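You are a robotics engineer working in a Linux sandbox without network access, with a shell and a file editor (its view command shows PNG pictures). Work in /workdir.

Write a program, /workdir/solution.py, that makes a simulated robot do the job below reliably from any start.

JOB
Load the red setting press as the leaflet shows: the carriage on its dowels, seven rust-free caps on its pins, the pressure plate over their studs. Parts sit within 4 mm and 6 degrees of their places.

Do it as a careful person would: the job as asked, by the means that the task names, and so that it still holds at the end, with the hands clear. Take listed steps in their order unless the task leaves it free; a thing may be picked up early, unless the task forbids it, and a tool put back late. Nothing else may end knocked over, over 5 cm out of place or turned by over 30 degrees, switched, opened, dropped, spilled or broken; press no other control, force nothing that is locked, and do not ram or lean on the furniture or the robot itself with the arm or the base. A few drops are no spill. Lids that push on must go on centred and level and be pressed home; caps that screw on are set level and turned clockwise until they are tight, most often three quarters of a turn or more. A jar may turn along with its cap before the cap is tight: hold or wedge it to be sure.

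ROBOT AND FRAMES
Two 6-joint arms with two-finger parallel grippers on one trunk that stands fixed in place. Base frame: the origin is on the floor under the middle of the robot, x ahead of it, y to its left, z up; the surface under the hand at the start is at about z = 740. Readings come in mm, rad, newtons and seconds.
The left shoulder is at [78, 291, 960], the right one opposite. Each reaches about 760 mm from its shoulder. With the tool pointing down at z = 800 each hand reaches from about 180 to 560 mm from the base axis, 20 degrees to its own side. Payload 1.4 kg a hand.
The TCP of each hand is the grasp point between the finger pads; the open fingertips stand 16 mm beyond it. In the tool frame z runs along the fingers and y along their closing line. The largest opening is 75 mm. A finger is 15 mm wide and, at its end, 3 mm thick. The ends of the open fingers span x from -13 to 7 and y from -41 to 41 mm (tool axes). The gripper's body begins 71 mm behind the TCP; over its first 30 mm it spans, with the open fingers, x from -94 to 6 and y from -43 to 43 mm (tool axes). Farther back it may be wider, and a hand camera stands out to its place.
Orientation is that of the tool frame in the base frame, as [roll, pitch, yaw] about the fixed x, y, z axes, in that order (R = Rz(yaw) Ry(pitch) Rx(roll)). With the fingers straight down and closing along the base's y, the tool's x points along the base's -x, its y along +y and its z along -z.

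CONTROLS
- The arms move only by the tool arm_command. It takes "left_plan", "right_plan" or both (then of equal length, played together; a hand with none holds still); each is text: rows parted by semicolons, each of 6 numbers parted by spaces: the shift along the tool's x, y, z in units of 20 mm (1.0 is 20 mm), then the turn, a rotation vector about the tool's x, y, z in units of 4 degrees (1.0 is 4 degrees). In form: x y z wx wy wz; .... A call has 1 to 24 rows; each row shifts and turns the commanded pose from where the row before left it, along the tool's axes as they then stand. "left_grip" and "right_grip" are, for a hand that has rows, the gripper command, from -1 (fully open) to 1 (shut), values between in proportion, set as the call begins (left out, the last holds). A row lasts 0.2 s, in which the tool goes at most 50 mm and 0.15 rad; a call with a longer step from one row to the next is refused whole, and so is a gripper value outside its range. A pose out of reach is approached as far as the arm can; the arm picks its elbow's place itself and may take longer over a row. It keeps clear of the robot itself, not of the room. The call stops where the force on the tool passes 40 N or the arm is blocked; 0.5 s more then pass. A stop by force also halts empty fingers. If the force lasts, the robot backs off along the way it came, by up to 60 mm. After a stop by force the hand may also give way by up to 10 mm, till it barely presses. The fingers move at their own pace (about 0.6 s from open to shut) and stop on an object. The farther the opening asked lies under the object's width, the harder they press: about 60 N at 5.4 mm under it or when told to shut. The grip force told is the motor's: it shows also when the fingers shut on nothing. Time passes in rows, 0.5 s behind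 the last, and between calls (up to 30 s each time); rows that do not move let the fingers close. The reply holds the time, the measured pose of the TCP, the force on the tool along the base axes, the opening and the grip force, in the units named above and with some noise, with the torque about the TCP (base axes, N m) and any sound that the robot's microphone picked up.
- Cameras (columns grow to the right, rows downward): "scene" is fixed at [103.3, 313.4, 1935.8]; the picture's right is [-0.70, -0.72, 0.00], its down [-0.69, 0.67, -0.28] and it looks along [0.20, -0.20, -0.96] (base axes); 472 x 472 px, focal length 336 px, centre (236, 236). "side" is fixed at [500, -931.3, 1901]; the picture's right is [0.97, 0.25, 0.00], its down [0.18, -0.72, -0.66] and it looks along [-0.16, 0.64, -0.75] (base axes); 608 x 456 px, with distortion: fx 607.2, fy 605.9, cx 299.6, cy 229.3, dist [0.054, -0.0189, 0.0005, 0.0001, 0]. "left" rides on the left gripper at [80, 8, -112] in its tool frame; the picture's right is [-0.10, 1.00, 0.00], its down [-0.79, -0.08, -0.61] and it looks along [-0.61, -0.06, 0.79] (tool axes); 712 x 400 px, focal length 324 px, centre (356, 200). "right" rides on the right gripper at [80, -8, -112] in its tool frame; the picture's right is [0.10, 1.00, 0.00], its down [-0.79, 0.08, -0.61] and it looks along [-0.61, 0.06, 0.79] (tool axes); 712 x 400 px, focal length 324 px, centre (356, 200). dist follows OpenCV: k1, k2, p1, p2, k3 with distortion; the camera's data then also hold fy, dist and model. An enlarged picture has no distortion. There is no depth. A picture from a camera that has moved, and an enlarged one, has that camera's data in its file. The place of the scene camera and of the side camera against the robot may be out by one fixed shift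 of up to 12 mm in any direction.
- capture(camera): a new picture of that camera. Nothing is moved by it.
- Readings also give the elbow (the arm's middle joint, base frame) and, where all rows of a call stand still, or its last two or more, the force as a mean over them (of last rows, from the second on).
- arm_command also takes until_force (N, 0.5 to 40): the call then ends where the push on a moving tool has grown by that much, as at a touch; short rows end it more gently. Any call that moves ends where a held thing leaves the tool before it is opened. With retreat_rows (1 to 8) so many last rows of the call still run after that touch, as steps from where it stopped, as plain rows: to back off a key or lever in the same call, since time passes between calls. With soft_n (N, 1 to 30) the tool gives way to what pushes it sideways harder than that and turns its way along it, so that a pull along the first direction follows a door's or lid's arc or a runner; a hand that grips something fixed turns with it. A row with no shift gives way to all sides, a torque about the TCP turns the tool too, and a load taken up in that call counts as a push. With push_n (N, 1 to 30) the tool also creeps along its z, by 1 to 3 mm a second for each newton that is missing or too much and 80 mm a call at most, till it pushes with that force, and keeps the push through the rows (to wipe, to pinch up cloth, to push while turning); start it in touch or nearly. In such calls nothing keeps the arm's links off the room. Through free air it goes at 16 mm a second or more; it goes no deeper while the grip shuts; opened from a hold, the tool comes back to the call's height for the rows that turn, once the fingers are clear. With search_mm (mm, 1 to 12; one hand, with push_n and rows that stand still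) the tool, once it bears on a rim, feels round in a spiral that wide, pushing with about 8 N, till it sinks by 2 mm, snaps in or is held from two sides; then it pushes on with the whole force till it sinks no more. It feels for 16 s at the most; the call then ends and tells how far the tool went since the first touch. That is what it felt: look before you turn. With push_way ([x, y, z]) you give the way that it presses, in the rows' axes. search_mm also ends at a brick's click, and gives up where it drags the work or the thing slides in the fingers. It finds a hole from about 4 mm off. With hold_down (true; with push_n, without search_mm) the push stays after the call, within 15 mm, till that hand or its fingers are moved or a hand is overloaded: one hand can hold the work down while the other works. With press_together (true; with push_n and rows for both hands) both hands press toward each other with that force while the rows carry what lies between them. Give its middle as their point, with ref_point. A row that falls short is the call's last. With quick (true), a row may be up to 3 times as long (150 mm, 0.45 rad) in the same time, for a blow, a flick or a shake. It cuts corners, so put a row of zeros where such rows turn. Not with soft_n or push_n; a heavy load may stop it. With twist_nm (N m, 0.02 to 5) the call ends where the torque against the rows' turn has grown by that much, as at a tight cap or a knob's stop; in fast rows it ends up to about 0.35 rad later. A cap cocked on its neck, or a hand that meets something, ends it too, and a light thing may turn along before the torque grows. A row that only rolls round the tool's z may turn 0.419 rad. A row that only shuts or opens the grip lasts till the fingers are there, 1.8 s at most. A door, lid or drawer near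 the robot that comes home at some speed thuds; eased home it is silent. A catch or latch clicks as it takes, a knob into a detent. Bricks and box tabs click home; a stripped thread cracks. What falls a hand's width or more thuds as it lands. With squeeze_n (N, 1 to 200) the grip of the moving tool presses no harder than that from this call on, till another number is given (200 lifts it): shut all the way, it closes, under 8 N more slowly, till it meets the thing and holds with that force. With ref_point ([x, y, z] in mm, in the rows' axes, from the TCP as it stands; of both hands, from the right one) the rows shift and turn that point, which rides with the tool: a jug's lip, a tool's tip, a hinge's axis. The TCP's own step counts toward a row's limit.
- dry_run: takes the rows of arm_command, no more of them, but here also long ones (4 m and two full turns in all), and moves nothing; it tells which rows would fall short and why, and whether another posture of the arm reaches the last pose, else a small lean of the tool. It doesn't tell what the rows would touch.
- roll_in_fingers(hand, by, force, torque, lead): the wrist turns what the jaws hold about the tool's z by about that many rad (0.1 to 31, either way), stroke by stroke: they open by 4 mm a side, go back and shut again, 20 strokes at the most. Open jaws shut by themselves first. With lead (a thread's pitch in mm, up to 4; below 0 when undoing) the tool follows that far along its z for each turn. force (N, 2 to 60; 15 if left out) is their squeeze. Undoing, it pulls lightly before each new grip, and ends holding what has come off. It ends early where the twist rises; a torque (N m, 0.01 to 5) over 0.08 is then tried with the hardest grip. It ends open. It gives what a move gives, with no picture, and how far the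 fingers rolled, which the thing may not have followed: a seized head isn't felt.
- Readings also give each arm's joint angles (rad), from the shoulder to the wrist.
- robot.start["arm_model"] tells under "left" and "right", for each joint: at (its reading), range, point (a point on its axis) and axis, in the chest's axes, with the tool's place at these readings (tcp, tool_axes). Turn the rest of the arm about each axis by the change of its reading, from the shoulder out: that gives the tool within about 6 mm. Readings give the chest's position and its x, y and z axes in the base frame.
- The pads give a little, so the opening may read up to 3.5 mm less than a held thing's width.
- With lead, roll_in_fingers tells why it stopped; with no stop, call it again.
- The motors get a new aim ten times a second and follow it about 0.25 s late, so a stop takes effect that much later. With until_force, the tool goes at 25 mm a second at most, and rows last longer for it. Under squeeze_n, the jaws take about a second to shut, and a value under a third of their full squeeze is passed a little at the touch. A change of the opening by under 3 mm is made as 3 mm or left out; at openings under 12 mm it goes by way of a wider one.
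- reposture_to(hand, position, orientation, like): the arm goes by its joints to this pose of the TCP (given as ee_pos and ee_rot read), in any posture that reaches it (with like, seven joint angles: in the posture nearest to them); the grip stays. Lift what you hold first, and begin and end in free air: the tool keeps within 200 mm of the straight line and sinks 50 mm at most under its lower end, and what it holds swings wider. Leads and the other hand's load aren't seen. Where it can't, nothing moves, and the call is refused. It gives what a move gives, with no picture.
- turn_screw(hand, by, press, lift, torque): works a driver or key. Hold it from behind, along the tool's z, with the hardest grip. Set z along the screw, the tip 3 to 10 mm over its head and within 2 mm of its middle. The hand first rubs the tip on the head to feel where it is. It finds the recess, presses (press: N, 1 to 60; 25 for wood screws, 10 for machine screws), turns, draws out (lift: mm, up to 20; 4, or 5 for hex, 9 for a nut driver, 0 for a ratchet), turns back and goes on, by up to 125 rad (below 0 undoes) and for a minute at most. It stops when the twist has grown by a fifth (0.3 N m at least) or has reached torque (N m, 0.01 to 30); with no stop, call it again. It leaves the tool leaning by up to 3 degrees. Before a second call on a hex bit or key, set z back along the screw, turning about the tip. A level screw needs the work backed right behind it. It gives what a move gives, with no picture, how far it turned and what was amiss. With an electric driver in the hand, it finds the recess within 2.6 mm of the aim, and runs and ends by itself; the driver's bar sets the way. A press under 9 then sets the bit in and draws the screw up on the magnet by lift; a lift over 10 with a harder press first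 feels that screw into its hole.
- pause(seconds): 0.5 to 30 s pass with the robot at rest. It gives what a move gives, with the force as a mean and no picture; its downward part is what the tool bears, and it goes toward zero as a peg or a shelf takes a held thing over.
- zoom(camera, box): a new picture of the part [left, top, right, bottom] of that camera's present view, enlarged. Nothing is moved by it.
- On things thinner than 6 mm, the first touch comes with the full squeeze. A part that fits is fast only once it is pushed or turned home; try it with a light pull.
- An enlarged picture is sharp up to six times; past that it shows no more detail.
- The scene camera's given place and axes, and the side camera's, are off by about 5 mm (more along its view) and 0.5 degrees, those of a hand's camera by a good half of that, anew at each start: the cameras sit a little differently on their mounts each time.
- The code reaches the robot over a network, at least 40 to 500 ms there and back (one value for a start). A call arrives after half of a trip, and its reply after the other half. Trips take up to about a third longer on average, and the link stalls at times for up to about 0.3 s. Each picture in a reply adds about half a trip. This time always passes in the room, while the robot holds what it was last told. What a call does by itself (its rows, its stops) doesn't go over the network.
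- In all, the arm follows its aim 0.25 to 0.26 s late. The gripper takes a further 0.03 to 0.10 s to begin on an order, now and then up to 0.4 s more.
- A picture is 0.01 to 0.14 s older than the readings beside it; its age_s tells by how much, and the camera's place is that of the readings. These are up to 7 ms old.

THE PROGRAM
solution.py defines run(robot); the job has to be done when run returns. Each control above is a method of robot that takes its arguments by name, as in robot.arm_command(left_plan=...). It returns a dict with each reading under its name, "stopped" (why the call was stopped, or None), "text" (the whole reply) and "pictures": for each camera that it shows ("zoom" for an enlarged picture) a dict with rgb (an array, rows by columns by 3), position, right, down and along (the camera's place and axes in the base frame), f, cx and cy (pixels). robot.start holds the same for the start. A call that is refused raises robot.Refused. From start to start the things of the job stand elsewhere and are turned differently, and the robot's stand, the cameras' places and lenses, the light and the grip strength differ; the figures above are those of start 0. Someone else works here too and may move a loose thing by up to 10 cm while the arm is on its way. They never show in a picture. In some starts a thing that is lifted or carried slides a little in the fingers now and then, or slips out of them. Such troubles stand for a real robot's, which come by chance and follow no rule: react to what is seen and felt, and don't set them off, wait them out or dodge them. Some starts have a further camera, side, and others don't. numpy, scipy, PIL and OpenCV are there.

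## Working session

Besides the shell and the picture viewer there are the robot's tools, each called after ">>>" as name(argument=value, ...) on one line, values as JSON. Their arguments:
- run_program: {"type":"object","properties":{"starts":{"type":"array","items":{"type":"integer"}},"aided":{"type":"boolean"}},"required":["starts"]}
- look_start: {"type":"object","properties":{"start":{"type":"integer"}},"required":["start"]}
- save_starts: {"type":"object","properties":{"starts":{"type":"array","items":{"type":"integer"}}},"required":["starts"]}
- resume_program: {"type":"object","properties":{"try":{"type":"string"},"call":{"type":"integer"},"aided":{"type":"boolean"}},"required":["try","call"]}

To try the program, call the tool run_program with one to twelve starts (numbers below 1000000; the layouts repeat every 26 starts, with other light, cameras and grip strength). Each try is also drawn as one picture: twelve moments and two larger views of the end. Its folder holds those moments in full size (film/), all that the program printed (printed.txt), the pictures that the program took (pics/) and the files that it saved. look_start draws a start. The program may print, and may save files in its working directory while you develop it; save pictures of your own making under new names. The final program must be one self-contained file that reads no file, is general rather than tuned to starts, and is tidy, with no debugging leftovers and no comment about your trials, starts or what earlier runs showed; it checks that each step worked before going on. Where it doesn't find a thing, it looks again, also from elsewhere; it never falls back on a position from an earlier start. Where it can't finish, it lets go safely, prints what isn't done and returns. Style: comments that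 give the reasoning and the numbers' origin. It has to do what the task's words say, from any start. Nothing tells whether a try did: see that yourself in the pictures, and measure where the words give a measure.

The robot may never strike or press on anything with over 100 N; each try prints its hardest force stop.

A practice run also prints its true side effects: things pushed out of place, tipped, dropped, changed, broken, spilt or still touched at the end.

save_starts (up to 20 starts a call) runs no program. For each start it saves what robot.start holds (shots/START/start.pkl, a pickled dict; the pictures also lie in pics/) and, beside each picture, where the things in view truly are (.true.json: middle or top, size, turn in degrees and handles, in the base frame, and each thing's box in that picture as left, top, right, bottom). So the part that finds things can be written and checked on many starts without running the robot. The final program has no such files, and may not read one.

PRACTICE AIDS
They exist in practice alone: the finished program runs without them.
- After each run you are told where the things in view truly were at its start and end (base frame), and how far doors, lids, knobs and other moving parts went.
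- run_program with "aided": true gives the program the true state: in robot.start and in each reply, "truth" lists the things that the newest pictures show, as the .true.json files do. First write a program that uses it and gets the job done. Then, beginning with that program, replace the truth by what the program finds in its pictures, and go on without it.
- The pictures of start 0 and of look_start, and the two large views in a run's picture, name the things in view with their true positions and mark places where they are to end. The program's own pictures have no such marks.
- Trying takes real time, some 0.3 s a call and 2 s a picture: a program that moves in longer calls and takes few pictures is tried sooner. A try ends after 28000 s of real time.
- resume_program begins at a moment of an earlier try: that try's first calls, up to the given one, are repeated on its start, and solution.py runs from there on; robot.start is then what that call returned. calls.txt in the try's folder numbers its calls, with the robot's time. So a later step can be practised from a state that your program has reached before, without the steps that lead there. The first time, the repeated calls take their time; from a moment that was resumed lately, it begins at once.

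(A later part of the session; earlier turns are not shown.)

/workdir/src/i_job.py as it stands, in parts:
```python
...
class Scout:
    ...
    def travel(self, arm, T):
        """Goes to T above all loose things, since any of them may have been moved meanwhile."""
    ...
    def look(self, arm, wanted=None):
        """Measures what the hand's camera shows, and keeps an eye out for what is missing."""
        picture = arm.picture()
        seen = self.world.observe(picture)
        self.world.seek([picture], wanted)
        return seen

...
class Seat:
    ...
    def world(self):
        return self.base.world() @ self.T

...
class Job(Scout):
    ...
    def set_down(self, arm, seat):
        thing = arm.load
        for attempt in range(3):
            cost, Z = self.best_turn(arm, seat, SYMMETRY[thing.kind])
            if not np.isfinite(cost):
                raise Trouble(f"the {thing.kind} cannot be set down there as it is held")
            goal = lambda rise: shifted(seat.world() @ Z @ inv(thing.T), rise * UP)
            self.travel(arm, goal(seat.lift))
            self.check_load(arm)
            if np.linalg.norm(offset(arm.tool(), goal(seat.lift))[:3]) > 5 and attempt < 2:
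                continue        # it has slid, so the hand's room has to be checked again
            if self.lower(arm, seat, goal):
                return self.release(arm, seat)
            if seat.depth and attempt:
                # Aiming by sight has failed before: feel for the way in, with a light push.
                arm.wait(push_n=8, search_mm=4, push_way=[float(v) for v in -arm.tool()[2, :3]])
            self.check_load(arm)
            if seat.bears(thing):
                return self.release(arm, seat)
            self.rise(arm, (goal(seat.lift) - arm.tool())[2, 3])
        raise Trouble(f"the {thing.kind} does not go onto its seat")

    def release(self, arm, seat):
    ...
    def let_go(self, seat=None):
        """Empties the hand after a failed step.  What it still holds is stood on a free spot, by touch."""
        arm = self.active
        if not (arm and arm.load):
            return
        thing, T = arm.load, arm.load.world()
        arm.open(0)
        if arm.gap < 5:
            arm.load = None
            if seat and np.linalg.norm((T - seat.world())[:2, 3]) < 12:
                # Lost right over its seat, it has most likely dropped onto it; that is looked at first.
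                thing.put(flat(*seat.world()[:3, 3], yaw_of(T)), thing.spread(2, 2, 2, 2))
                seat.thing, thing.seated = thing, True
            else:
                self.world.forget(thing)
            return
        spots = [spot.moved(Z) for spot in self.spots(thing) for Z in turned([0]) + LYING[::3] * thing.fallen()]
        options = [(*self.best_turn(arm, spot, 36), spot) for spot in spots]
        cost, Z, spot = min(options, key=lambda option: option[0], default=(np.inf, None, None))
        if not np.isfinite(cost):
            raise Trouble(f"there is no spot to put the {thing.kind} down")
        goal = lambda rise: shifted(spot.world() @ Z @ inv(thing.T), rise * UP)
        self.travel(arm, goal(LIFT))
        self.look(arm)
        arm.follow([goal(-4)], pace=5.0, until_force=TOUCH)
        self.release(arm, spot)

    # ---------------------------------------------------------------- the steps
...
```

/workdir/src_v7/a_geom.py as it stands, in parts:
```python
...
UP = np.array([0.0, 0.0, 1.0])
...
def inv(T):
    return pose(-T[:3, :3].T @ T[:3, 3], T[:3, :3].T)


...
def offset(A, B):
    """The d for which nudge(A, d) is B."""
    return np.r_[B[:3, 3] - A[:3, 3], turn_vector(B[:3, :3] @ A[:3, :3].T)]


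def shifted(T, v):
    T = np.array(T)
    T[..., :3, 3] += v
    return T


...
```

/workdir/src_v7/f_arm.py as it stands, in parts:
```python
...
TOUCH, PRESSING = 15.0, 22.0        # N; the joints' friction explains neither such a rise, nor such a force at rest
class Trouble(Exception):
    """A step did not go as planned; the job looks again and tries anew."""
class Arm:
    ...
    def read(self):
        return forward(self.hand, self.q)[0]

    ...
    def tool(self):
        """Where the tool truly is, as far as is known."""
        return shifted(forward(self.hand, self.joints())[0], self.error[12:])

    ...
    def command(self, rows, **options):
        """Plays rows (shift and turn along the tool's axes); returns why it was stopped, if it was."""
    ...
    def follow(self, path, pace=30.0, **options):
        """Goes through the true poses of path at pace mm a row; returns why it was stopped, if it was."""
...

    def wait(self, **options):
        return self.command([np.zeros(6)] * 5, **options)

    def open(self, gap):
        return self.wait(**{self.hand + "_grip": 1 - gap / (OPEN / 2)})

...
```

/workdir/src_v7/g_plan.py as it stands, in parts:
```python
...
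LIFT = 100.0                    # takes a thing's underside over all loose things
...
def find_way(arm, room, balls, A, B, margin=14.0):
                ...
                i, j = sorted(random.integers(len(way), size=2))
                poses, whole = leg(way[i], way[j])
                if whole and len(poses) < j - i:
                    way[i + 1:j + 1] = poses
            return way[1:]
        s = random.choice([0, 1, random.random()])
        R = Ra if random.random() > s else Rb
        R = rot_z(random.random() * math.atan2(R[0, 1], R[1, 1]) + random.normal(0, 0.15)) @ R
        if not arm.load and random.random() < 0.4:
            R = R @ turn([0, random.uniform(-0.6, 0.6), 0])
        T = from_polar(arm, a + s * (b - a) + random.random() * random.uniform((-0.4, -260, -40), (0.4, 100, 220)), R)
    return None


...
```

```bash
cd /workdir; grep -n "" runs/034_start452/log.txt | grep -v "  pic" | sed -n '60,190p' | cut -c1-190
```

```text
100:[183] inspected olive19 True [42.5 26.6 48. ] yaw 99.8 lean 0.5 TRUE olive  [448.0, 256.0, 826.0] y6.0 t0
101:[183] plan olive22 [ -17.9 -177.6   -0. ] yaw 0.4 lean 0.0 cost 1.2 right  tilt 45 head 90 direct
102:[183] plan olive23 [-150.8 -425.    18.2] yaw -71.5 lean 90.0 cost 36.3 right SIDE1 tilt 0 head -72 relay [ 149.7 -414.3] lean 90
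103:[188] sight True [0.9, 0.9, 0.53, 0.9, 0.9, 0.89, 0.9, 0.9, 0.9, 0.9] 0.59
105:[191] sight True [0.9, 0.65, 0.66, 0.65, 0.9, 0.87, 0.61, 0.92, 0.62, 0.92] 0.42
108:[194] inspected olive22 True [ -17.3 -177.4    0.3] yaw -0.4 lean 0.0 TRUE olive  [387.0, 54.0, 779.0] y170.0 t0
109:[194] plan olive22 [ -17.3 -177.4    0.3] yaw -0.4 lean 0.0 cost 1.2 right  tilt 45 head 90 direct
110:[194] take olive22
111:[195]     right rows 5 {'right_grip': 0.36} F [1.3 1.2 0.4] gap 23.8 
114:[206]     right rows 5 {'right_grip': 1.0} F [-0.5 -0.1 -0.1] gap 14.0 
116:[208]   SLID olive22 [-1.5  0.3  0.2] [-0.1 -0.2  0.1] gap 14.0
117:[208] set_down olive22
125:[239]     right rows 5 {'right_grip': 0.36} F [ 1.   1.7 -0.5] gap 23.8 
127:[242]   set [ 0.4 -0.4 -0.3] yaw -39.9 lean 0.6 tilt 45 head 50
129:[244] inspected olive22 True [  0.7 -51.7  47.8] yaw -39.9 lean 0.7 TRUE olive  [405.0, 179.0, 826.0] y130.0 t0
130:[244] plan olive23 [-150.9 -425.1   18.2] yaw -71.5 lean 90.0 cost 34.0 right SIDE1 tilt 6 head -70 relay [  -6.5 -506.8] lean 90
132:[247] inspected olive23 True [-149.9 -426.    18.2] yaw -72.6 lean 90.1 TRUE olive  [244.0, -154.0, 758.0] y-161.0 t90
133:[247] plan olive23 [-149.9 -426.    18.2] yaw -72.6 lean 90.1 cost 34.0 right SIDE1 tilt 6 head -70 relay [  -6.5 -506.8] lean 90
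134:[247] take olive23
135:[248]     right rows 5 {'right_grip': -0.2533333333333334} F [ 0.2 -0.2 -0.7] gap 46.8 
139:[260]     right rows 5 {'right_grip': 1.0} F [ 0.2 -0.1 -0.6] gap 36.3 
141:[262]   SLID olive23 [ 1.2 -0.  -1.1] [-0.  -0.3 -0.3] gap 36.3
142:[262] set_down olive23
150:[286]     right rows 5 {'right_grip': -0.2533333333333334} F [-0.6 -1.  -0.6] gap 47.2 
152:[288]   set [-0.  -1.1 -0.7] yaw -9.8 lean 0.3 tilt 5 head -60
153:[288] plan olive23 [  -5.2 -506.9   18.4] yaw 28.1 lean 90.2 cost 5.0 right  tilt -20 head 120 direct
155:[291]   found brigh24 0.90 [ 144.2 -169.9   -0. ] yaw -0.9 lean 0.0
156:[291] inspected olive23 True [  -4.3 -507.1   18.1] yaw 27.9 lean 90.2 TRUE olive  [380.0, -246.0, 758.0] y-151.0 t90
157:[291] plan olive23 [  -4.3 -507.1   18.1] yaw 27.9 lean 90.2 cost 5.0 right  tilt -20 head 120 direct
158:[291] take olive23
159:[292]     right rows 5 {'right_grip': 0.36} F [ 0.5 -0.1 -0.6] gap 24.2 
163:[302]     right rows 5 {'right_grip': 1.0} F [ 0.9  1.1 -0.1] gap 14.0 
164:[303]     right rows 9 {} F [-0.3  0.1 -1.9] gap 0.0 stopped in row 9 (right hand): the held thing left the tool; the commanded pose is now the measured one
165:[303]     go left [ 2.1 -0.9  1.8] [-0.5 -0.2 -0.1] F [-0.3  0.1 -1.9]
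166:[303] TROUBLE the hand was stopped (stopped in row 9 (right hand): the held thing left the tool; the commanded pose is now the measured one)
167:[304]     right rows 5 {'right_grip': 1.0} F [ 0.5 -0.5 -0.7] gap 0.0 
169:[306]   found olive25 0.88 [ -24.5 -397.8   13.9] yaw 82.5 lean 88.4
170:[306] plan olive25 [ -24.5 -397.8   13.9] yaw 82.5 lean 88.4 cost 21.4 left SIDE1 tilt 34 head -40 relay [-162.  435.] lean 0
172:[313] inspected olive25 True [ -25.8 -402.2   17.9] yaw -140.0 lean 89.2 TRUE olive  [350.0, -147.0, 758.0] y48.0 t90
173:[313] plan olive25 [ -25.8 -402.2   17.9] yaw -140.0 lean 89.2 cost 17.6 right SIDE1 tilt 41 head -40 relay [-162. -495.] lean 0
174:[316] take olive25
175:[317]     right rows 5 {'right_grip': -0.2533333333333334} F [-0.1 -0.5 -0.4] gap 46.4 
179:[327]     right rows 5 {'right_grip': 1.0} F [0.7 0.5 0. ] gap 36.3 
181:[329] set_down olive25
185:[342]     LEAD [  3.3   7.9 -13.1] [ 3.4 -2.5 -1.1] [ 43.2  48.9 116.1  57.4 -25.8 -29.4]
186:[344]     LEAD [  4.5   7.6 -11.8] [ 3.3 -2.3 -1.4] [ 43.2  48.7 116.8  57.  -25.9 -29.4]
187:[346]     LEAD [  3.9   7.9 -11.7] [ 3.2 -2.5 -1.1] [ 43.1  49.1 116.4  57.4 -25.9 -29.5]
188:[348]     LEAD [  3.7   7.8 -11.6] [ 2.8 -2.4 -1.2] [ 43.2  48.7 116.8  57.  -25.8 -29.7]
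189:[350]     LEAD [  4.3   8.2 -11.9] [ 2.9 -2.3 -0.9] [ 43.1  48.9 116.4  57.3 -25.7 -29.4]
190:[351]     go left [ 2.8  4.8 -6.4] [ 1.6 -1.2 -0.5] F [ 1.8 -0.1 -0.2]
192:[353]     LEAD [  5.1   7.9 -11.2] [ 2.8 -2.3 -1. ] [ 43.1  48.7 116.5  57.1 -25.7 -29.6]
193:[355]     LEAD [  4.9   8.2 -11.5] [ 3.  -2.5 -1. ] [ 43.3  48.7 116.8  57.  -25.8 -29.5]
194:[357]     LEAD [  5.    7.4 -11.7] [ 3.  -2.4 -1.3] [ 43.2  48.7 116.7  57.1 -25.7 -29.4]
195:[359]     LEAD [  5.1   7.3 -11.7] [ 2.7 -2.3 -1.4] [ 43.4  48.5 117.   56.8 -25.8 -29.6]
196:[361]     LEAD [  5.1   7.8 -11.6] [ 3.1 -2.4 -1.1] [ 43.2  48.8 116.7  57.1 -25.7 -29.4]
197:[362]     go left [ 3.2  4.7 -6.2] [ 1.6 -1.2 -0.7] F [0.7 1.  0.3]
198:[362] CAUGHT
204:[375]     LEAD [ 1.8  5.4 -9.6] [ 2.5 -1.4 -0.9] [ 42.9  48.6 116.2  57.2 -25.9 -29.2]
205:[376]     LEAD [  2.8   8.4 -14.9] [ 3.9 -2.3 -1.6] [ 43.3  48.9 116.3  57.2 -26.  -29.3]
206:[378]     LEAD [  1.8   7.5 -11.4] [ 3.4 -2.2 -1.5] [ 43.1  49.1 116.3  57.4 -26.1 -29.3]
207:[380]     LEAD [  1.7   6.8 -11.5] [ 3.3 -2.3 -1.3] [ 43.1  49.  116.2  57.4 -26.  -29.3]
208:[382]     LEAD [  2.    7.1 -11.5] [ 3.2 -2.  -1.4] [ 43.2  48.9 116.5  57.2 -26.  -29.3]
209:[384]     LEAD [  1.9   7.2 -11.4] [ 2.9 -1.9 -1.3] [ 43.1  48.7 116.7  56.9 -26.  -29.3]
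210:[384]     go left [ 1.   3.9 -5.7] [ 1.4 -0.8 -0.6] F [1.8 0.7 3.6]
212:[387]     LEAD [  2.1   7.4 -11.4] [ 3.2 -2.2 -1.5] [ 43.2  49.  116.3  57.3 -26.  -29.2]
213:[389]     LEAD [  3.1   7.6 -11.8] [ 3.5 -2.5 -1.3] [ 43.2  49.1 116.3  57.4 -26.  -29.3]
214:[391]     LEAD [  2.4   7.2 -11.7] [ 3.3 -2.1 -1.4] [ 43.3  48.8 116.6  57.  -26.1 -29.2]
215:[393]     LEAD [  1.8   6.4 -11.7] [ 3.1 -2.1 -1.4] [ 43.2  48.9 116.3  57.3 -26.  -29.3]
216:[395]     LEAD [  2.1   7.5 -11.6] [ 3.2 -2.2 -1.4] [ 43.2  48.9 116.5  57.2 -26.1 -29.3]
217:[395]     go left [ 1.1  4.  -5.7] [ 1.6 -1.1 -0.7] F [0.7 1.7 3.4]
219:[398]     LEAD [  2.2   6.9 -11.5] [ 3.4 -2.3 -1.4] [ 43.2  49.  116.3  57.3 -26.  -29.2]
220:[400]     LEAD [  2.8   5.8 -11.5] [ 3.3 -2.3 -1.2] [ 43.   49.  116.2  57.4 -25.8 -29.3]
221:[402]     LEAD [  2.1   5.6 -11.7] [ 3.2 -2.1 -1.2] [ 43.   48.8 116.4  57.3 -25.8 -29.2]
222:[404]     LEAD [  2.    5.7 -11.5] [ 2.8 -2.1 -1.3] [ 43.2  48.6 116.6  57.  -25.9 -29.5]
223:[406]     LEAD [  2.4   7.1 -11.7] [ 3.1 -2.4 -1.3] [ 43.   48.9 116.3  57.4 -25.9 -29.4]
224:[406]     go left [ 0.8  3.9 -6. ] [ 1.6 -1.2 -0.5] F [-1.  -0.2  2.7]
226:[409]     LEAD [  2.5   7.4 -11.9] [ 3.1 -2.2 -1.3] [ 43.2  48.9 116.5  57.2 -26.  -29.3]
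227:[411]     LEAD [  2.9   7.5 -11.9] [ 3.2 -2.1 -1.3] [ 43.1  48.9 116.3  57.4 -25.9 -29.1]
228:[413]     LEAD [  2.8   7.2 -11.9] [ 3.1 -1.9 -1.3] [ 43.2  48.7 116.6  57.1 -26.  -29.3]
229:[415]     LEAD [  2.8   8.2 -11.6] [ 3.1 -2.4 -1.2] [ 42.9  48.9 116.3  57.4 -25.8 -29.4]
230:[417]     LEAD [  2.9   7.4 -11.4] [ 3.2 -2.3 -1.3] [ 43.3  49.  116.5  57.2 -26.  -29.2]
231:[417]     go left [ 1.4  3.3 -5.4] [ 1.6 -1.  -0.6] F [-0.9 -1.2  2.3]
232:[417] CAUGHT
238:[430]     LEAD [  4.   7. -13.] [ 2.8 -2.5 -0.8] [ 43.1  48.9 116.2  57.3 -25.9 -29.2]
239:[432]     LEAD [  2.2   7.4 -11.2] [ 2.8 -2.1 -1.2] [ 43.3  48.8 116.5  57.  -26.  -29.1]
240:[434]     LEAD [  1.8   7.9 -11.7] [ 2.8 -1.9 -1. ] [ 43.   48.8 116.6  57.  -26.  -29.1]
241:[436]     LEAD [  2.6   8.  -11.2] [ 3.3 -2.3 -1.2] [ 43.1  49.4 115.9  57.7 -26.  -29. ]
242:[438]     LEAD [  2.3   8.8 -10.8] [ 3.  -2.3 -1.1] [ 43.1  48.9 116.6  57.  -26.  -29.1]
243:[438]     go left [ 1.4  4.1 -5.5] [ 1.4 -1.  -0.6] F [ 0.1 -0.3  2.8]
244:[438] CAUGHT
246:[440] TROUBLE the cap does not go onto its seat
247:[441]     right rows 5 {'right_grip': 1.0} F [ 0.2  0.8 -3. ] gap 36.3 
248:[441] TROUBLE there is no free way
249:[442]     right rows 5 {'right_grip': 1.0} F [ 0.   0.3 -2.3] gap 36.3 
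250:[442] TROUBLE there is no free way
251:[443]     right rows 5 {'right_grip': 1.0} F [ 0.9  0.1 -2.8] gap 36.3 
252:[443] TROUBLE there is no free way
253:[444]     right rows 5 {'right_grip': 1.0} F [ 0.3  0.3 -2.5] gap 36.3 
254:[444] TROUBLE there is no free way
255:[445]     right rows 5 {'right_grip': 1.0} F [ 0.1 -0.6 -2.5] gap 36.3 
256:[445] TROUBLE there is no free way
257:[446]     right rows 5 {'right_grip': 1.0} F [-0.6  0.2 -2.1] gap 36.3 
258:[446] TROUBLE there is no free way
259:[447]     right rows 5 {'right_grip': 1.0} F [-0.1 -0.1 -2.8] gap 36.3 
260:[447] TROUBLE there is no free way
261:[448]     right rows 5 {'right_grip': 1.0} F [-0.2  0.3 -2.1] gap 36.3 
262:[448] TROUBLE there is no free way
263:[449]     right rows 5 {'right_grip': 1.0} F [ 0.8  0.5 -2.3] gap 36.3 
264:[449] TROUBLE there is no free way
265:[450]     right rows 5 {'right_grip': 1.0} F [ 0.4 -0.2 -1.9] gap 36.3 
266:[450] TROUBLE there is no free way
267:[451]     right rows 5 {'right_grip': 1.0} F [ 0.4 -0.2 -2.8] gap 36.3 
268:[451] TROUBLE there is no free way
269:[452]     right rows 5 {'right_grip': 1.0} F [ 0.2  1.1 -2. ] gap 36.3 
270:[452] TROUBLE there is no free way
271:[453]     right rows 5 {'right_grip': 1.0} F [ 1.5 -0.5 -2.7] gap 35.9 
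272:[453] TROUBLE there is no free way
273:[453] TROUBLE there is no free way
274:[454]     right rows 5 {'right_grip': 1.0} F [-0.4 -0.2 -2.1] gap 35.9 
275:[454] TROUBLE there is no free way
276:[454] lead pct [ 3.4 20.9 23.7 27.3]
```

```bash
cd /workdir; cat src/a_geom.py src/e_belief.py; cat dev/s.sh
```

```text
"""Loads the setting press: the carriage on its dowels, seven rust-free caps on its pins, the plate on their studs.

The arms' readings are several degrees out and the parts have only 2 mm of play, so nothing is placed blind.
Edge models of the things are fitted to the pictures, and one Kalman filter ties together what the cameras see,
where they sit and how the joints err.  Each part is found, looked at from close by, taken in a hold that is free
both where it stands and where it goes, lowered while the hand's camera sees it and its seat together, and checked.
What has been moved, has slipped or sits askew is sought again and taken anew.
"""
import collections
import contextlib
import functools
import itertools
import math

import cv2
import numpy as np
from scipy.spatial import ConvexHull
from scipy.spatial.distance import cdist
from scipy.spatial.transform import Rotation

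# ======================================================================================
# Frames.  Lengths are in mm, angles in rad; a pose is a 4 x 4 matrix.
# ======================================================================================
DEG = math.pi / 180
UP = np.array([0.0, 0.0, 1.0])
HANDS = ("left", "right")


def pose(p=(0, 0, 0), R=None):
    T = np.eye(4)
    T[:3, 3] = p
    if R is not None:
        T[:3, :3] = R
    return T


def inv(T):
    return pose(-T[:3, :3].T @ T[:3, 3], T[:3, :3].T)


def apply(T, P):
    return np.asarray(P, float) @ T[:3, :3].T + T[:3, 3]


def turn(v):
    return cv2.Rodrigues(np.asarray(v, float))[0]


def turn_vector(R):
    return Rotation.from_matrix(R).as_rotvec()


def rot_z(a):
    return turn([0.0, 0.0, a])


def flat(x, y, z, yaw=0.0):
    """Pose of a thing that stands upright."""
    return pose((x, y, z), rot_z(yaw))


def yaw_of(T):
    return math.atan2(T[1, 0], T[0, 0])


def lean_of(T):
    return math.acos(min(1.0, max(-1.0, T[2, 2])))


def wrap(a, period=2 * math.pi):
    return (a + period / 2) % period - period / 2


def unit(v):
    return v / np.maximum(np.linalg.norm(v, axis=-1, keepdims=True), 1e-9)


def nudge(T, d):
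    """T shifted by d[:3] and turned by d[3:] about its own origin, both along the outer axes."""
    return pose(T[:3, 3] + d[:3], turn(d[3:]) @ T[:3, :3])


def offset(A, B):
    """The d for which nudge(A, d) is B."""
    return np.r_[B[:3, 3] - A[:3, 3], turn_vector(B[:3, :3] @ A[:3, :3].T)]


def shifted(T, v):
    T = np.array(T)
    T[..., :3, 3] += v
    return T


def tool_axes(heading, tilt):
    """Fingers down with the camera at the back, then swung forward by tilt, toward heading.
    The closing line stays level, so an upright round thing can be held at any tilt."""
    return rot_z(heading) @ turn([0.0, -tilt, 0.0]) @ np.diag([-1.0, 1.0, -1.0])


# ======================================================================================
# Arm kinematics.  Link sizes and joint ranges are those of robot.start["arm_model"].
# Joints here: azimuth, shoulder, elbow, wrist pitch, wrist swing, roll (the last two 0 when straight).
# ======================================================================================
ARM_BASE = {"left": np.array([60.0, 300.0, 960.0]), "right": np.array([60.0, -300.0, 960.0])}
SHOULDER_OUT, UPPER_ARM, FOREARM, FOREARM_BEND = 20.0, 264.0, 252.3, 0.2398
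WRIST_LINK, TCP_ALONG, TCP_ASIDE = 74.0, 166.2, 44.3
JOINT_LOW = np.array([-2.58, -1.536, 0.035, -1.536, -1.536, -2.059])
JOINT_HIGH = np.array([2.58, 2.059, 3.054, 1.536, 1.536, 2.059])


def forward(hand, q):
    """Tool pose, a point on each joint's axis, and those axes; q may be an array of postures."""
    q = np.moveaxis(q, -1, 0)[..., None]
    out = np.cos(q[0]) * (1, 0, 0) + np.sin(q[0]) * (0, 1, 0)
    side = np.cos(q[0]) * (0, 1, 0) - np.sin(q[0]) * (1, 0, 0)
    way = lambda a: np.sin(a) * out + np.cos(a) * UP
    pitch = q[1] + q[2] + q[3]
    base = ARM_BASE[hand] + 0 * out
    shoulder = base + SHOULDER_OUT * out
    elbow = shoulder + UPPER_ARM * way(q[1])
    wrist = elbow + FOREARM * way(q[1] + q[2] - FOREARM_BEND)
    knuckle = wrist + WRIST_LINK * way(pitch)
    x0 = way(pitch + math.pi / 2)
    z = np.cos(q[4]) * way(pitch) + np.sin(q[4]) * side
    y0 = np.cos(q[4]) * side - np.sin(q[4]) * way(pitch)
    x = np.cos(q[5]) * x0 + np.sin(q[5]) * y0
    y = np.cos(q[5]) * y0 - np.sin(q[5]) * x0
    T = np.tile(np.eye(4), x.shape[:-1] + (1, 1))
    T[..., :3, :] = np.stack([x, y, z, knuckle + TCP_ALONG * z + TCP_ASIDE * x], -1)
    return (T, np.stack([base, shoulder, elbow, wrist, knuckle, knuckle], -2),
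            np.stack([UP + 0 * out, side, side, side, -x0, z], -2))


def inverse(hand, T):
    """Joint angles (elbow up) for tool poses; where the links are too short, the elbow comes out straight."""
    x, _, z, tcp = np.moveaxis(np.asarray(T)[..., :3, :], -1, 0)
    k = tcp - TCP_ALONG * z - TCP_ASIDE * x - ARM_BASE[hand]
    azimuth = np.arctan2(k[..., 1], k[..., 0])
    outward = lambda v: v[..., 0] * np.cos(azimuth) + v[..., 1] * np.sin(azimuth)
    sideways = lambda v: v[..., 1] * np.cos(azimuth) - v[..., 0] * np.sin(azimuth)
    swing = np.arcsin(np.clip(sideways(z), -1, 1))
    pitch = np.arctan2(outward(z), z[..., 2]) % (2 * math.pi)
    r = outward(k) - SHOULDER_OUT - WRIST_LINK * np.sin(pitch)
    h = k[..., 2] - WRIST_LINK * np.cos(pitch)
    c = np.clip((r * r + h * h - UPPER_ARM ** 2 - FOREARM ** 2) / (2 * UPPER_ARM * FOREARM), -1, 1)
    shoulder = np.arctan2(r, h) - np.arctan2(FOREARM * np.sqrt(1 - c * c), UPPER_ARM + FOREARM * c)
    elbow = np.arccos(c) + FOREARM_BEND
    roll = np.arctan2(
        np.cos(swing) * sideways(x) - np.sin(swing) * (np.sin(pitch) * outward(x) + np.cos(pitch) * x[..., 2]),
        np.cos(pitch) * outward(x) - np.sin(pitch) * x[..., 2])
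    return np.stack([azimuth, shoulder, elbow, pitch - shoulder - elbow, swing, roll], -1)


# ======================================================================================
# Belief: one Kalman filter over the arms' errors, the cameras' places and the things' poses.
# Only relative poses are ever seen, so they have to share one covariance.
# ======================================================================================
def skew(p):
    return np.cross(np.eye(3), p)


class Belief:
    def __init__(self):
        self.P, self.parts = np.zeros((0, 0)), []

    def add(self, part, sigma):
        part.index = len(self.P) + np.arange(len(sigma))
        self.P = np.pad(self.P, (0, len(sigma)))
        self.parts.append(part)
        self.forget(part.index, sigma)

    def forget(self, index, sigma, keep=0.0):
        self.P[index] *= keep
        self.P[:, index] *= keep
        self.P[index, index] += (1 - keep ** 2) * np.square(sigma)

    def seen_from(self, camera, frame):
        """A frame's pose in a camera's frame, and its rates for the state."""
        C, T = camera.world(), frame.world()
        J = frame.twists() - camera.twists()
        return inv(C) @ T, np.vstack([C[:3, :3].T @ (J[:3] - skew(T[:3, 3]) @ J[3:]), C[:3, :3].T @ J[3:]])

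    def predict(self, camera, frame):
        X, H = self.seen_from(camera, frame)
        return X, H @ self.P @ H.T + np.diag(np.square([0.3] * 3 + [0.002] * 3))

    def measure(self, camera, frame, outline):
        # Neighbouring samples share their errors, and the shapes are only good to 0.2 mm and 0.1 degree.
        noise = 3 * np.linalg.inv(outline.info) + np.diag(np.square([0.2] * 3 + [0.1 * DEG] * 3))
        done = np.zeros(len(self.P))
        for _ in range(3):
            X, H = self.seen_from(camera, frame)
            gain = self.P @ H.T @ np.linalg.inv(H @ self.P @ H.T + noise)
            change = gain @ (offset(X, outline.X) + outline.rest + H @ done)
            for part in self.parts:
                part.shift((change - done)[part.index])
            done = change
        self.P = self.P - gain @ H @ self.P
        self.P = (self.P + self.P.T) / 2


class Frame:
    """An uncertain pose: in the base frame, or in the tool frame of the arm that it rides on."""

    def __init__(self, belief, T, sigma, arm=None):
        self.belief, self.T, self.arm = belief, T, arm
        belief.add(self, sigma)

    def put(self, T, sigma, arm=None):
        self.T, self.arm = T, arm
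        self.belief.forget(self.index, sigma)

    def shift(self, d):
        self.T = nudge(self.T, d)

    def world(self):
        return self.arm.tool() @ self.T if self.arm else self.T

    def twists(self):
        """The frame's motion (shift at the base's origin, turn) for each number of the state."""
        J = self.arm.twists() if self.arm else np.zeros((6, len(self.belief.P)))
        R = self.arm.tool()[:3, :3] if self.arm else np.eye(3)
        J[:, self.index] = np.block([[R, skew(self.world()[:3, 3]) @ R], [0 * R, R]])
        return J


def sigma(shift, height, lean, yaw):
    """Standard deviations of a pose, from mm and degrees."""
    return np.array([shift, shift, height, lean * DEG, lean * DEG, yaw * DEG])
#!/bin/bash
# brief log of the latest run of a start
d=$(ls -d /workdir/runs/*_start$1 | tail -1); grep -v '^  \|^Trace' $d/log.txt | grep "${2:-LEAD\|lead pct\|SLID\|DRAW\|CAUGHT\|MISSED\|TROUBLE\|  set \|SOUND\|relay\|go left\|rows.*[a-z]$}" | cut -c1-${3:-200}
```

```bash
cd /workdir; cat > /tmp/e.py <<'EOF'
def rep(f,a,b):
    s=open(f).read(); assert s.count(a)==1,(f,a,s.count(a)); open(f,'w').write(s.replace(a,b))
rep('src/f_arm.py','''    def wait(self, **options):
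''','''    def ease(self):
        """Takes back the command's lead, which grows while the hand bears on something."""
        row = (offset(self.aim, self.read()).reshape(2, 3) @ self.aim[:3, :3]).ravel()
        return self.command([row / 2] * 2 + [np.zeros(6)] * 2)

    def wait(self, **options):
''')
rep('src/i_job.py','''                return self.release(arm, seat)
            if seat.depth and attempt:
''','''                return self.release(arm, seat)
            if not seat.depth and np.linalg.norm(offset(arm.tool(), goal(0))[:3]) < 12:
                arm.ease()        # on a bare spot, that is the table: far from the press its height is less sure
                return self.release(arm, seat)
            if seat.depth and attempt:
''')
rep('src/i_job.py','''        cost, Z, spot = min(options, key=lambda option: option[0], default=(np.inf, None, None))
        if not np.isfinite(cost):
            raise Trouble(f"there is no spot to put the {thing.kind} down")
        goal = lambda rise: shifted(spot.world() @ Z @ inv(thing.T), rise * UP)
        self.travel(arm, goal(LIFT))
        self.look(arm)
        arm.follow([goal(-4)], pace=5.0, until_force=TOUCH)
        self.release(arm, spot)
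''','''        for cost, Z, spot in sorted(options, key=lambda option: option[0]):
            if not np.isfinite(cost) or arm.gap < 5:
                break
            goal = lambda rise: shifted(spot.world() @ Z @ inv(thing.T), rise * UP)
            try:
                self.travel(arm, goal(LIFT))
            except Trouble:
                continue
            self.look(arm)
            arm.follow([goal(-4)], pace=5.0, until_force=TOUCH)
            return self.release(arm, spot)
        raise Trouble(f"there is no spot to put the {thing.kind} down")
''')
rep('src/g_plan.py','''        if not arm.load and random.random() < 0.4:
''','''        if (not arm.load or n > 200) and random.random() < 0.4:        # a load is tilted only if nothing else helps
''')
EOF
python3 /tmp/e.py; awk 'length>120' src/*.py; dev/build.sh dev/x_debug.py; cp -r src src_v8
```

```text
2042 solution.py
```

>>> run_program(starts=[452,461,464,487,490,513,516,530], aided=true)

```text
start 452: the program ran to its end; ended at 999 s after 487 calls; force stops 0; side effects: none; picture: runs/035_start452/film.png
truly, at the start (base frame, mm): setting carriage middle [319.0, 540.0, 769.0], turned -82.0 degrees; blue datum cap middle [235.0, 68.0, 779.0], turned -113.0 degrees; olive trial cap middle [387.0, 54.0, 779.0], turned 170.0 degrees; bright trial cap middle [265.0, 213.0, 779.0], turned 108.0 degrees; olive trial cap middle [484.0, -208.0, 779.0], turned -93.0 degrees; bright trial cap middle [406.0, -170.0, 779.0], turned -37.0 degrees; olive trial cap middle [328.0, -193.0, 779.0], turned 66.0 degrees; bright trial cap middle [551.0, 58.0, 779.0], turned 75.0 degrees; pressure plate middle [500.0, 530.0, 758.0], turned 92.0 degrees; corroded trial cap middle [359.0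, -13.0, 785.0], turned -90.0 degrees; trial tray middle [390.0, -45.0, 755.0], turned -90.0 degrees
truly, at the end (base frame, mm): setting carriage middle [405.0, 230.0, 803.0], turned -90.0 degrees; blue datum cap middle [405.0, 231.0, 826.0], turned 107.0 degrees; olive trial cap middle [360.0, 254.0, 826.0], turned 35.0 degrees; bright trial cap middle [404.0, 280.0, 826.0], turned 178.0 degrees; olive trial cap middle [404.0, 179.0, 826.0], turned -2.0 degrees; bright trial cap middle [448.0, 204.0, 826.0], turned 45.0 degrees; olive trial cap middle [448.0, 255.0, 826.0], turned 76.0 degrees; bright trial cap middle [360.0, 203.0, 826.0], turned 64.0 degrees; pressure plate middle [404.0, 229.0, 867.0], turned 90.0 degrees
The press is loaded.
MB 394 real 1437 cpu 323

start 461: the program ran to its end; ended at 1151 s after 498 calls; force stops 0; side effects: none; picture: runs/035_start461/film.png
truly, at the start (base frame, mm): setting carriage middle [373.0, 290.0, 769.0], turned -73.0 degrees; blue datum cap middle [349.0, -414.0, 779.0], turned -164.0 degrees; olive trial cap middle [300.0, -63.0, 779.0], turned 66.0 degrees; bright trial cap middle [296.0, -158.0, 779.0], turned 16.0 degrees; olive trial cap middle [628.0, -375.0, 779.0], turned 34.0 degrees; bright trial cap middle [280.0, -381.0, 779.0], turned 89.0 degrees; olive trial cap middle [500.0, -421.0, 779.0], turned -49.0 degrees; bright trial cap middle [656.0, -223.0, 779.0], turned -119.0 degrees; pressure plate middle [549.0, 259.0, 758.0], turned 89.0 degrees; corroded trial cap middle [408.0, -263.0, 785.0], turned -90.0 degrees; trial tray middle [440.0, -295.0, 755.0], turned -90.0 degrees
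truly, at the end (base frame, mm): setting carriage middle [455.0, -21.0, 803.0], turned -90.0 degrees; olive trial cap middle [412.0, 4.0, 826.0], turned -8.0 degrees; bright trial cap middle [499.0, -45.0, 826.0], turned -63.0 degrees; olive trial cap middle [455.0, -72.0, 826.0], turned 75.0 degrees; bright trial cap middle [454.0, 29.0, 826.0], turned -130.0 degrees; olive trial cap middle [497.0, 4.0, 826.0], turned -9.0 degrees; bright trial cap middle [413.0, -46.0, 826.0], turned -170.0 degrees; pressure plate middle [455.0, -21.0, 867.0], turned 30.0 degrees
The press is loaded.
MB 368 real 1641 cpu 483

start 464: the program ran to its end; ended at 847 s after 381 calls; force stops 0; side effects: none; picture: runs/035_start464/film.png
truly, at the start (base frame, mm): setting carriage middle [321.0, 349.0, 769.0], turned -73.0 degrees; blue datum cap middle [423.0, -332.0, 779.0], turned 95.0 degrees; olive trial cap middle [261.0, -162.0, 779.0], turned 30.0 degrees; bright trial cap middle [230.0, -61.0, 779.0], turned -64.0 degrees; olive trial cap middle [321.0, -390.0, 779.0], turned 108.0 degrees; bright trial cap middle [218.0, -314.0, 779.0], turned 145.0 degrees; olive trial cap middle [600.0, -217.0, 779.0], turned 53.0 degrees; bright trial cap middle [273.0, 7.0, 779.0], turned -151.0 degrees; pressure plate middle [543.0, 320.0, 758.0], turned -18.0 degrees; corroded trial cap middle [369.0, -214.0, 785.0], turned -89.0 degrees; trial tray middle [402.0, -244.0, 755.0], turned -89.0 degrees
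truly, at the end (base frame, mm): setting carriage middle [406.0, 30.0, 803.0], turned -90.0 degrees; blue datum cap middle [405.0, 28.0, 826.0], turned 96.0 degrees; olive trial cap middle [448.0, 55.0, 826.0], turned 80.0 degrees; bright trial cap middle [405.0, 79.0, 826.0], turned 78.0 degrees; olive trial cap middle [362.0, 54.0, 826.0], turned -101.0 degrees; bright trial cap middle [362.0, 5.0, 826.0], turned -84.0 degrees; olive trial cap middle [405.0, -21.0, 826.0], turned 74.0 degrees; bright trial cap middle [448.0, 4.0, 826.0], turned 148.0 degrees; pressure plate middle [406.0, 29.0, 867.0], turned -90.0 degrees
The press is loaded.
MB 323 real 1057 cpu 180

start 487: the program ran to its end; ended at 792 s after 397 calls; force stops 0; side effects: none; picture: runs/035_start487/film.png
truly, at the start (base frame, mm): setting carriage middle [373.0, 290.0, 769.0], turned -73.0 degrees; blue datum cap middle [349.0, -414.0, 779.0], turned -164.0 degrees; olive trial cap middle [300.0, -63.0, 779.0], turned 66.0 degrees; bright trial cap middle [296.0, -158.0, 779.0], turned 16.0 degrees; olive trial cap middle [628.0, -375.0, 779.0], turned 34.0 degrees; bright trial cap middle [280.0, -381.0, 779.0], turned 89.0 degrees; olive trial cap middle [500.0, -421.0, 779.0], turned -49.0 degrees; bright trial cap middle [656.0, -223.0, 779.0], turned -119.0 degrees; pressure plate middle [549.0, 259.0, 758.0], turned 89.0 degrees; corroded trial cap middle [408.0, -263.0, 785.0], turned -90.0 degrees; trial tray middle [440.0, -295.0, 755.0], turned -90.0 degrees
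truly, at the end (base frame, mm): setting carriage middle [455.0, -20.0, 803.0], turned -90.0 degrees; blue datum cap middle [454.0, -21.0, 826.0], turned -35.0 degrees; olive trial cap middle [498.0, 5.0, 826.0], turned 116.0 degrees; bright trial cap middle [497.0, -46.0, 826.0], turned -63.0 degrees; olive trial cap middle [411.0, 4.0, 826.0], turned 84.0 degrees; bright trial cap middle [454.0, 29.0, 826.0], turned 59.0 degrees; olive trial cap middle [454.0, -70.0, 826.0], turned -7.0 degrees; bright trial cap middle [412.0, -46.0, 826.0], turned -170.0 degrees; pressure plate middle [455.0, -21.0, 867.0], turned 30.0 degrees
The press is loaded.
MB 374 real 1135 cpu 228

start 490: the program ran to its end; ended at 763 s after 374 calls; force stops 0; side effects: none; picture: runs/035_start490/film.png
truly, at the start (base frame, mm): setting carriage middle [321.0, 349.0, 769.0], turned -73.0 degrees; blue datum cap middle [423.0, -332.0, 779.0], turned 95.0 degrees; olive trial cap middle [261.0, -162.0, 779.0], turned 30.0 degrees; bright trial cap middle [230.0, -61.0, 779.0], turned -64.0 degrees; olive trial cap middle [321.0, -390.0, 779.0], turned 108.0 degrees; bright trial cap middle [218.0, -314.0, 779.0], turned 145.0 degrees; olive trial cap middle [600.0, -217.0, 779.0], turned 53.0 degrees; bright trial cap middle [273.0, 7.0, 779.0], turned -151.0 degrees; pressure plate middle [543.0, 320.0, 758.0], turned -18.0 degrees; corroded trial cap middle [369.0, -214.0, 785.0], turned -89.0 degrees; trial tray middle [402.0, -244.0, 755.0], turned -89.0 degrees
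truly, at the end (base frame, mm): setting carriage middle [405.0, 30.0, 803.0], turned -90.0 degrees; blue datum cap middle [406.0, 29.0, 826.0], turned -171.0 degrees; olive trial cap middle [448.0, 55.0, 826.0], turned 70.0 degrees; bright trial cap middle [405.0, 79.0, 826.0], turned 77.0 degrees; olive trial cap middle [363.0, 54.0, 826.0], turned -101.0 degrees; bright trial cap middle [362.0, 7.0, 826.0], turned -85.0 degrees; olive trial cap middle [405.0, -20.0, 826.0], turned 93.0 degrees; bright trial cap middle [449.0, 5.0, 826.0], turned 155.0 degrees; pressure plate middle [405.0, 30.0, 867.0], turned -90.0 degrees
The press is loaded.
MB 352 real 1034 cpu 182

start 513: the program ran to its end; ended at 1382 s after 539 calls; force stops 0; side effects: none; picture: runs/035_start513/film.png
truly, at the start (base frame, mm): setting carriage middle [373.0, 290.0, 769.0], turned -73.0 degrees; blue datum cap middle [349.0, -414.0, 779.0], turned -164.0 degrees; olive trial cap middle [300.0, -63.0, 779.0], turned 66.0 degrees; bright trial cap middle [296.0, -158.0, 779.0], turned 16.0 degrees; olive trial cap middle [628.0, -375.0, 779.0], turned 34.0 degrees; bright trial cap middle [280.0, -381.0, 779.0], turned 89.0 degrees; olive trial cap middle [500.0, -421.0, 779.0], turned -49.0 degrees; bright trial cap middle [656.0, -223.0, 779.0], turned -119.0 degrees; pressure plate middle [549.0, 259.0, 758.0], turned 89.0 degrees; corroded trial cap middle [408.0, -263.0, 785.0], turned -90.0 degrees; trial tray middle [440.0, -295.0, 755.0], turned -90.0 degrees
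truly, at the end (base frame, mm): setting carriage middle [455.0, -20.0, 803.0], turned -90.0 degrees; blue datum cap middle [454.0, -21.0, 826.0], turned -44.0 degrees; olive trial cap middle [411.0, 3.0, 826.0], turned 72.0 degrees; bright trial cap middle [498.0, -46.0, 826.0], turned -62.0 degrees; olive trial cap middle [454.0, -71.0, 826.0], turned 74.0 degrees; bright trial cap middle [456.0, 29.0, 826.0], turned -129.0 degrees; olive trial cap middle [498.0, 4.0, 826.0], turned -14.0 degrees; bright trial cap middle [411.0, -46.0, 826.0], turned -169.0 degrees; pressure plate middle [454.0, -22.0, 867.0], turned 29.0 degrees
The press is loaded.
MB 351 real 2139 cpu 897

start 516: the program ran to its end; ended at 846 s after 380 calls; force stops 0; side effects: none; picture: runs/035_start516/film.png
truly, at the start (base frame, mm): setting carriage middle [321.0, 349.0, 769.0], turned -73.0 degrees; blue datum cap middle [423.0, -332.0, 779.0], turned 95.0 degrees; olive trial cap middle [261.0, -162.0, 779.0], turned 30.0 degrees; bright trial cap middle [230.0, -61.0, 779.0], turned -64.0 degrees; olive trial cap middle [321.0, -390.0, 779.0], turned 108.0 degrees; bright trial cap middle [218.0, -314.0, 779.0], turned 145.0 degrees; olive trial cap middle [600.0, -217.0, 779.0], turned 53.0 degrees; bright trial cap middle [273.0, 7.0, 779.0], turned -151.0 degrees; pressure plate middle [543.0, 320.0, 758.0], turned -18.0 degrees; corroded trial cap middle [369.0, -214.0, 785.0], turned -89.0 degrees; trial tray middle [402.0, -244.0, 755.0], turned -89.0 degrees
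truly, at the end (base frame, mm): setting carriage middle [405.0, 30.0, 803.0], turned -90.0 degrees; blue datum cap middle [405.0, 28.0, 826.0], turned 85.0 degrees; olive trial cap middle [448.0, 55.0, 826.0], turned 71.0 degrees; bright trial cap middle [405.0, 79.0, 826.0], turned -22.0 degrees; olive trial cap middle [362.0, 53.0, 826.0], turned -99.0 degrees; bright trial cap middle [361.0, 5.0, 826.0], turned -84.0 degrees; olive trial cap middle [405.0, -21.0, 826.0], turned 74.0 degrees; bright trial cap middle [449.0, 4.0, 826.0], turned 150.0 degrees; pressure plate middle [404.0, 29.0, 867.0], turned -90.0 degrees
The press is loaded.
MB 347 real 1055 cpu 170

start 530: the program ran to its end; ended at 694 s after 362 calls; force stops 0; side effects: none; picture: runs/035_start530/film.png
truly, at the start (base frame, mm): setting carriage middle [319.0, 540.0, 769.0], turned -82.0 degrees; blue datum cap middle [235.0, 68.0, 779.0], turned -113.0 degrees; olive trial cap middle [387.0, 54.0, 779.0], turned 170.0 degrees; bright trial cap middle [265.0, 213.0, 779.0], turned 108.0 degrees; olive trial cap middle [484.0, -208.0, 779.0], turned -93.0 degrees; bright trial cap middle [406.0, -170.0, 779.0], turned -37.0 degrees; olive trial cap middle [328.0, -193.0, 779.0], turned 66.0 degrees; bright trial cap middle [551.0, 58.0, 779.0], turned 75.0 degrees; pressure plate middle [500.0, 530.0, 758.0], turned 92.0 degrees; laundry crate middle [400.0, -495.0, 775.0], turned -90.0 degrees; corroded trial cap middle [359.0, -13.0, 785.0], turned -90.0 degrees; trial tray middle [390.0, -45.0, 755.0], turned -90.0 degrees
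truly, at the end (base frame, mm): setting carriage middle [405.0, 230.0, 803.0], turned -90.0 degrees; blue datum cap middle [406.0, 230.0, 826.0], turned 158.0 degrees; olive trial cap middle [361.0, 253.0, 826.0], turned 140.0 degrees; bright trial cap middle [404.0, 279.0, 826.0], turned 20.0 degrees; olive trial cap middle [405.0, 179.0, 826.0], turned -1.0 degrees; bright trial cap middle [448.0, 204.0, 826.0], turned 45.0 degrees; olive trial cap middle [448.0, 255.0, 826.0], turned 79.0 degrees; bright trial cap middle [362.0, 204.0, 826.0], turned 55.0 degrees; pressure plate middle [405.0, 230.0, 867.0], turned 91.0 degrees
The press is loaded.
MB 347 real 965 cpu 173
```

```bash
cd /workdir; for s in 452 461 513; do echo == $s; grep -v "  pic" runs/035_start$s/log.txt | grep "TROUBLE\|CAUGHT\|SOUND\|relay\|DRAW\|found\|DOUBT" | cut -c1-170; done
```

```text
== 452
[21]   found tray13 0.88 [ -13.4 -277.6    0.3] yaw -0.0 lean 0.0
[21]   found carri14 0.84 [-86.3 312.8   0.8] yaw 8.3 lean 0.1
[21]   found plate15 0.96 [ 95.7 302.3   0.2] yaw 1.9 lean 0.0
[21]   found rusty16 0.79 [ -47.  -245.6    6. ] yaw 0.2 lean 0.0
[21]   found olive17 0.88 [ -78.2 -426.6   -0. ] yaw 0.2 lean 0.0
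[21]   found brigh18 0.69 [   1.4 -403.9   -0. ] yaw 0.2 lean 0.0
[21]   found olive19 0.90 [  79.9 -442.1   -0. ] yaw 0.2 lean 0.0
[21]   found brigh20 0.74 [-141.3  -17.6   -0. ] yaw 0.2 lean 0.0
[21]   found blue21 0.84 [-171.5 -163.8   -0. ] yaw 0.2 lean 0.0
[21]   found olive22 0.86 [ -18.1 -177.6   -0. ] yaw 0.2 lean 0.0
[158]   found olive23 0.94 [  79.  -426.6    0.1] yaw -0.5 lean 0.0
[158]   found brigh24 0.89 [ 143.8 -163.6   -0. ] yaw -0.5 lean 0.0
[158] TROUBLE the cap is not where it was
[174] DOUBT ARM
[224] TROUBLE the hand was stopped (stopped in row 8 (right hand): the held thing left the tool; the commanded pose is now the measured one)
[227]   found olive25 0.82 [ -37.5 -187.2   18.3] yaw 173.4 lean 90.0
[227] plan olive25 [ -37.5 -187.2   18.3] yaw 173.4 lean 90.0 cost 41.5 right  tilt 0 head 174 relay [ -21.5 -491.8] lean 90
[230] plan olive25 [ -37.6 -187.2   18.2] yaw 172.7 lean 90.0 cost 41.6 right  tilt 0 head 174 relay [ -21.5 -491.8] lean 90
== 461
[21]   found tray13 0.90 [ -15.8 -277.8    0. ] yaw 0.0 lean 0.0
[21]   found carri14 0.88 [-82.6 312.8   0.7] yaw 17.2 lean 0.0
[21]   found plate15 0.95 [ 95.1 281.1   0.2] yaw -1.4 lean 0.0
[21]   found olive16 0.86 [  45.  -405.2   -0. ] yaw 0.0 lean 0.0
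[21]   found rusty17 0.77 [ -46.7 -245.4    6. ] yaw 0.0 lean 0.0
[21]   found blue18 0.86 [-106.5 -398.    -0. ] yaw 0.0 lean 0.0
[21]   found brigh19 0.64 [-176.3 -363.4   -0. ] yaw 0.0 lean 0.0
[21]   found olive20 0.88 [ 174.8 -358.6   -0. ] yaw 0.0 lean 0.0
[21]   found olive21 0.88 [-155.9  -43.    -0. ] yaw 0.0 lean 0.0
[21]   found brigh22 0.75 [-160.3 -138.8   -0. ] yaw 0.0 lean 0.0
[45]   found cap23 0.63 [-126.9 -128.    -0. ] yaw 0.1 lean 0.0
[81]   found brigh24 0.80 [ 195.9 -208.1   -0.1] yaw -0.3 lean 0.0
[90] TROUBLE the hand was stopped (stopped in row 7 (right hand): the held thing left the tool; the commanded pose is now the measured one)
[93]   found blue25 0.89 [-106.1 -396.7   -0.1] yaw -0.4 lean 0.0
[150] TROUBLE the hand was stopped (stopped in row 6 (left hand): the held thing left the tool; the commanded pose is now the measured one)
[153]   found olive26 0.62 [-158.4 -107.1   18.4] yaw -10.8 lean 90.0
[153] plan olive26 [-158.4 -107.1   18.4] yaw -10.8 lean 90.0 cost 44.3 left SIDE3 tilt 36 head -10 relay [-94.5 214.3] lean 90
[192] plan olive26 [-158.4 -107.1   18.4] yaw -10.8 lean 90.0 cost 44.5 right SIDE3 tilt 36 head -10 relay [-163.2  212. ] lean 90
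[227] plan olive26 [-158.4 -107.2   18.4] yaw -10.8 lean 90.0 cost 44.1 left SIDE3 tilt 36 head -10 relay [-94.5 214.3] lean 90
[236] plan olive26 [-163.8 -104.    18.4] yaw 170.8 lean 90.1 cost 39.8 left SIDE3 tilt 30 head -9 relay [-109.5  214.3] lean 90
[279] TROUBLE the hand was stopped (stopped in row 4 (left hand): the held thing left the tool; the commanded pose is now the measured one)
[283]   found olive27 0.85 [-108.1  209.    18.2] yaw 57.8 lean 89.9
== 513
[20]   found tray13 0.90 [ -15.9 -277.7   -0. ] yaw -0.0 lean 0.0
[20]   found carri14 0.85 [-82.8 313.    0.6] yaw 17.2 lean 0.1
[20]   found plate15 0.96 [ 94.6 281.6   0.2] yaw -1.4 lean 0.0
[20]   found olive16 0.90 [-156.1  -43.    -0. ] yaw -0.4 lean 0.0
[20]   found olive17 0.91 [  45.6 -405.5   -0. ] yaw -0.4 lean 0.0
[20]   found olive18 0.93 [ 175.3 -358.8   -0. ] yaw -0.4 lean 0.0
[20]   found rusty19 0.81 [ -46.6 -245.8    6. ] yaw -0.4 lean 0.0
[20]   found brigh20 0.76 [-160.6 -139.    -0. ] yaw -0.4 lean 0.0
[20]   found brigh21 0.68 [-176.8 -364.3    0. ] yaw -0.4 lean 0.0
[20]   found blue22 0.87 [-106.1 -398.3   -0. ] yaw -0.4 lean 0.0
[39]   found brigh23 0.74 [ 203.5 -205.    -0. ] yaw -0.3 lean 0.0
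[58] TROUBLE the hand was stopped (stopped in row 6 (left hand): the held thing left the tool; the commanded pose is now the measured one)
[63]   found carri24 0.92 [-87.8 313.    0.5] yaw 15.9 lean 0.0
[176] TROUBLE the arm was stopped on its way (stopped in row 13 (left hand): the held thing left the tool; the commanded pose is now the measured one)
[179]   found olive25 0.67 [-159.3   40.7   18.6] yaw -1.5 lean 89.9
[179] plan olive25 [-159.3   40.7   18.6] yaw -1.5 lean 89.9 cost 31.9 left SIDE0 tilt 24 head -1 relay [-124.5  214.3] lean 90
[213] plan olive25 [-159.2   40.7   18.6] yaw -1.5 lean 89.9 cost 32.0 left SIDE0 tilt 24 head -1 relay [-124.5  214.4] lean 90
[256] plan olive25 [-159.2   40.5   18.6] yaw -1.5 lean 89.9 cost 31.7 left SIDE0 tilt 24 head -1 relay [-124.5  214.3] lean 90
[263] plan olive25 [-159.8   41.2   18.8] yaw -6.7 lean 89.9 cost 31.0 left SIDE0 tilt 24 head 1 relay [-124.5  214.3] lean 90
[268] TROUBLE the cap does not show before the fingers
[268] plan olive25 [-159.8   41.2   18.8] yaw -6.8 lean 89.9 cost 32.8 right SIDE0 tilt 24 head 1 relay [-173.8 -455.5] lean 90
[277] TROUBLE the cap is not where it was
[280]   found olive26 0.73 [-173.8   39.8   18.3] yaw -161.8 lean 90.0
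[280] plan olive26 [-173.8   39.8   18.3] yaw -161.8 lean 90.0 cost 31.9 right SIDE0 tilt 12 head 16 relay [ -79.5 -505.7] lean 90
[289] plan olive26 [-174.5   39.8   18.2] yaw 21.4 lean 90.0 cost 31.9 right SIDE0 tilt 12 head 17 relay [ -79.5 -505.7] lean 90
[295] TROUBLE the cap does not show before the fingers
[295] plan olive26 [-174.5   39.8   18.2] yaw 20.3 lean 90.0 cost 32.3 left SIDE0 tilt -0 head -163 relay [-88.2 272. ] lean 90
[302] TROUBLE the cap is not where it was
[304]   found olive27 0.67 [-167.6   41.2   18.5] yaw 0.5 lean 90.0
[304] plan olive27 [-167.6   41.2   18.5] yaw 0.5 lean 90.0 cost 35.0 left SIDE2 tilt 0 head 1 relay [-88.2 272. ] lean 90
[306] plan olive27 [-167.6   41.2   18.6] yaw 0.8 lean 90.0 cost 34.9 left SIDE2 tilt 0 head 2 relay [-88.2 272. ] lean 90
[323] TROUBLE the arm was stopped on its way (stopped in row 15 (left hand): the held thing left the tool; the commanded pose is now the measured one)
[326]   found olive28 0.88 [ 15.8 177.   18.3] yaw -110.8 lean 90.0
[500] TROUBLE the arm was stopped on its way (stopped in row 4 (left hand): the held thing left the tool; the commanded pose is now the measured one)
[503]   found plate29 0.91 [ 88.4 255.2  -0.1] yaw 52.0 lean 0.0
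```

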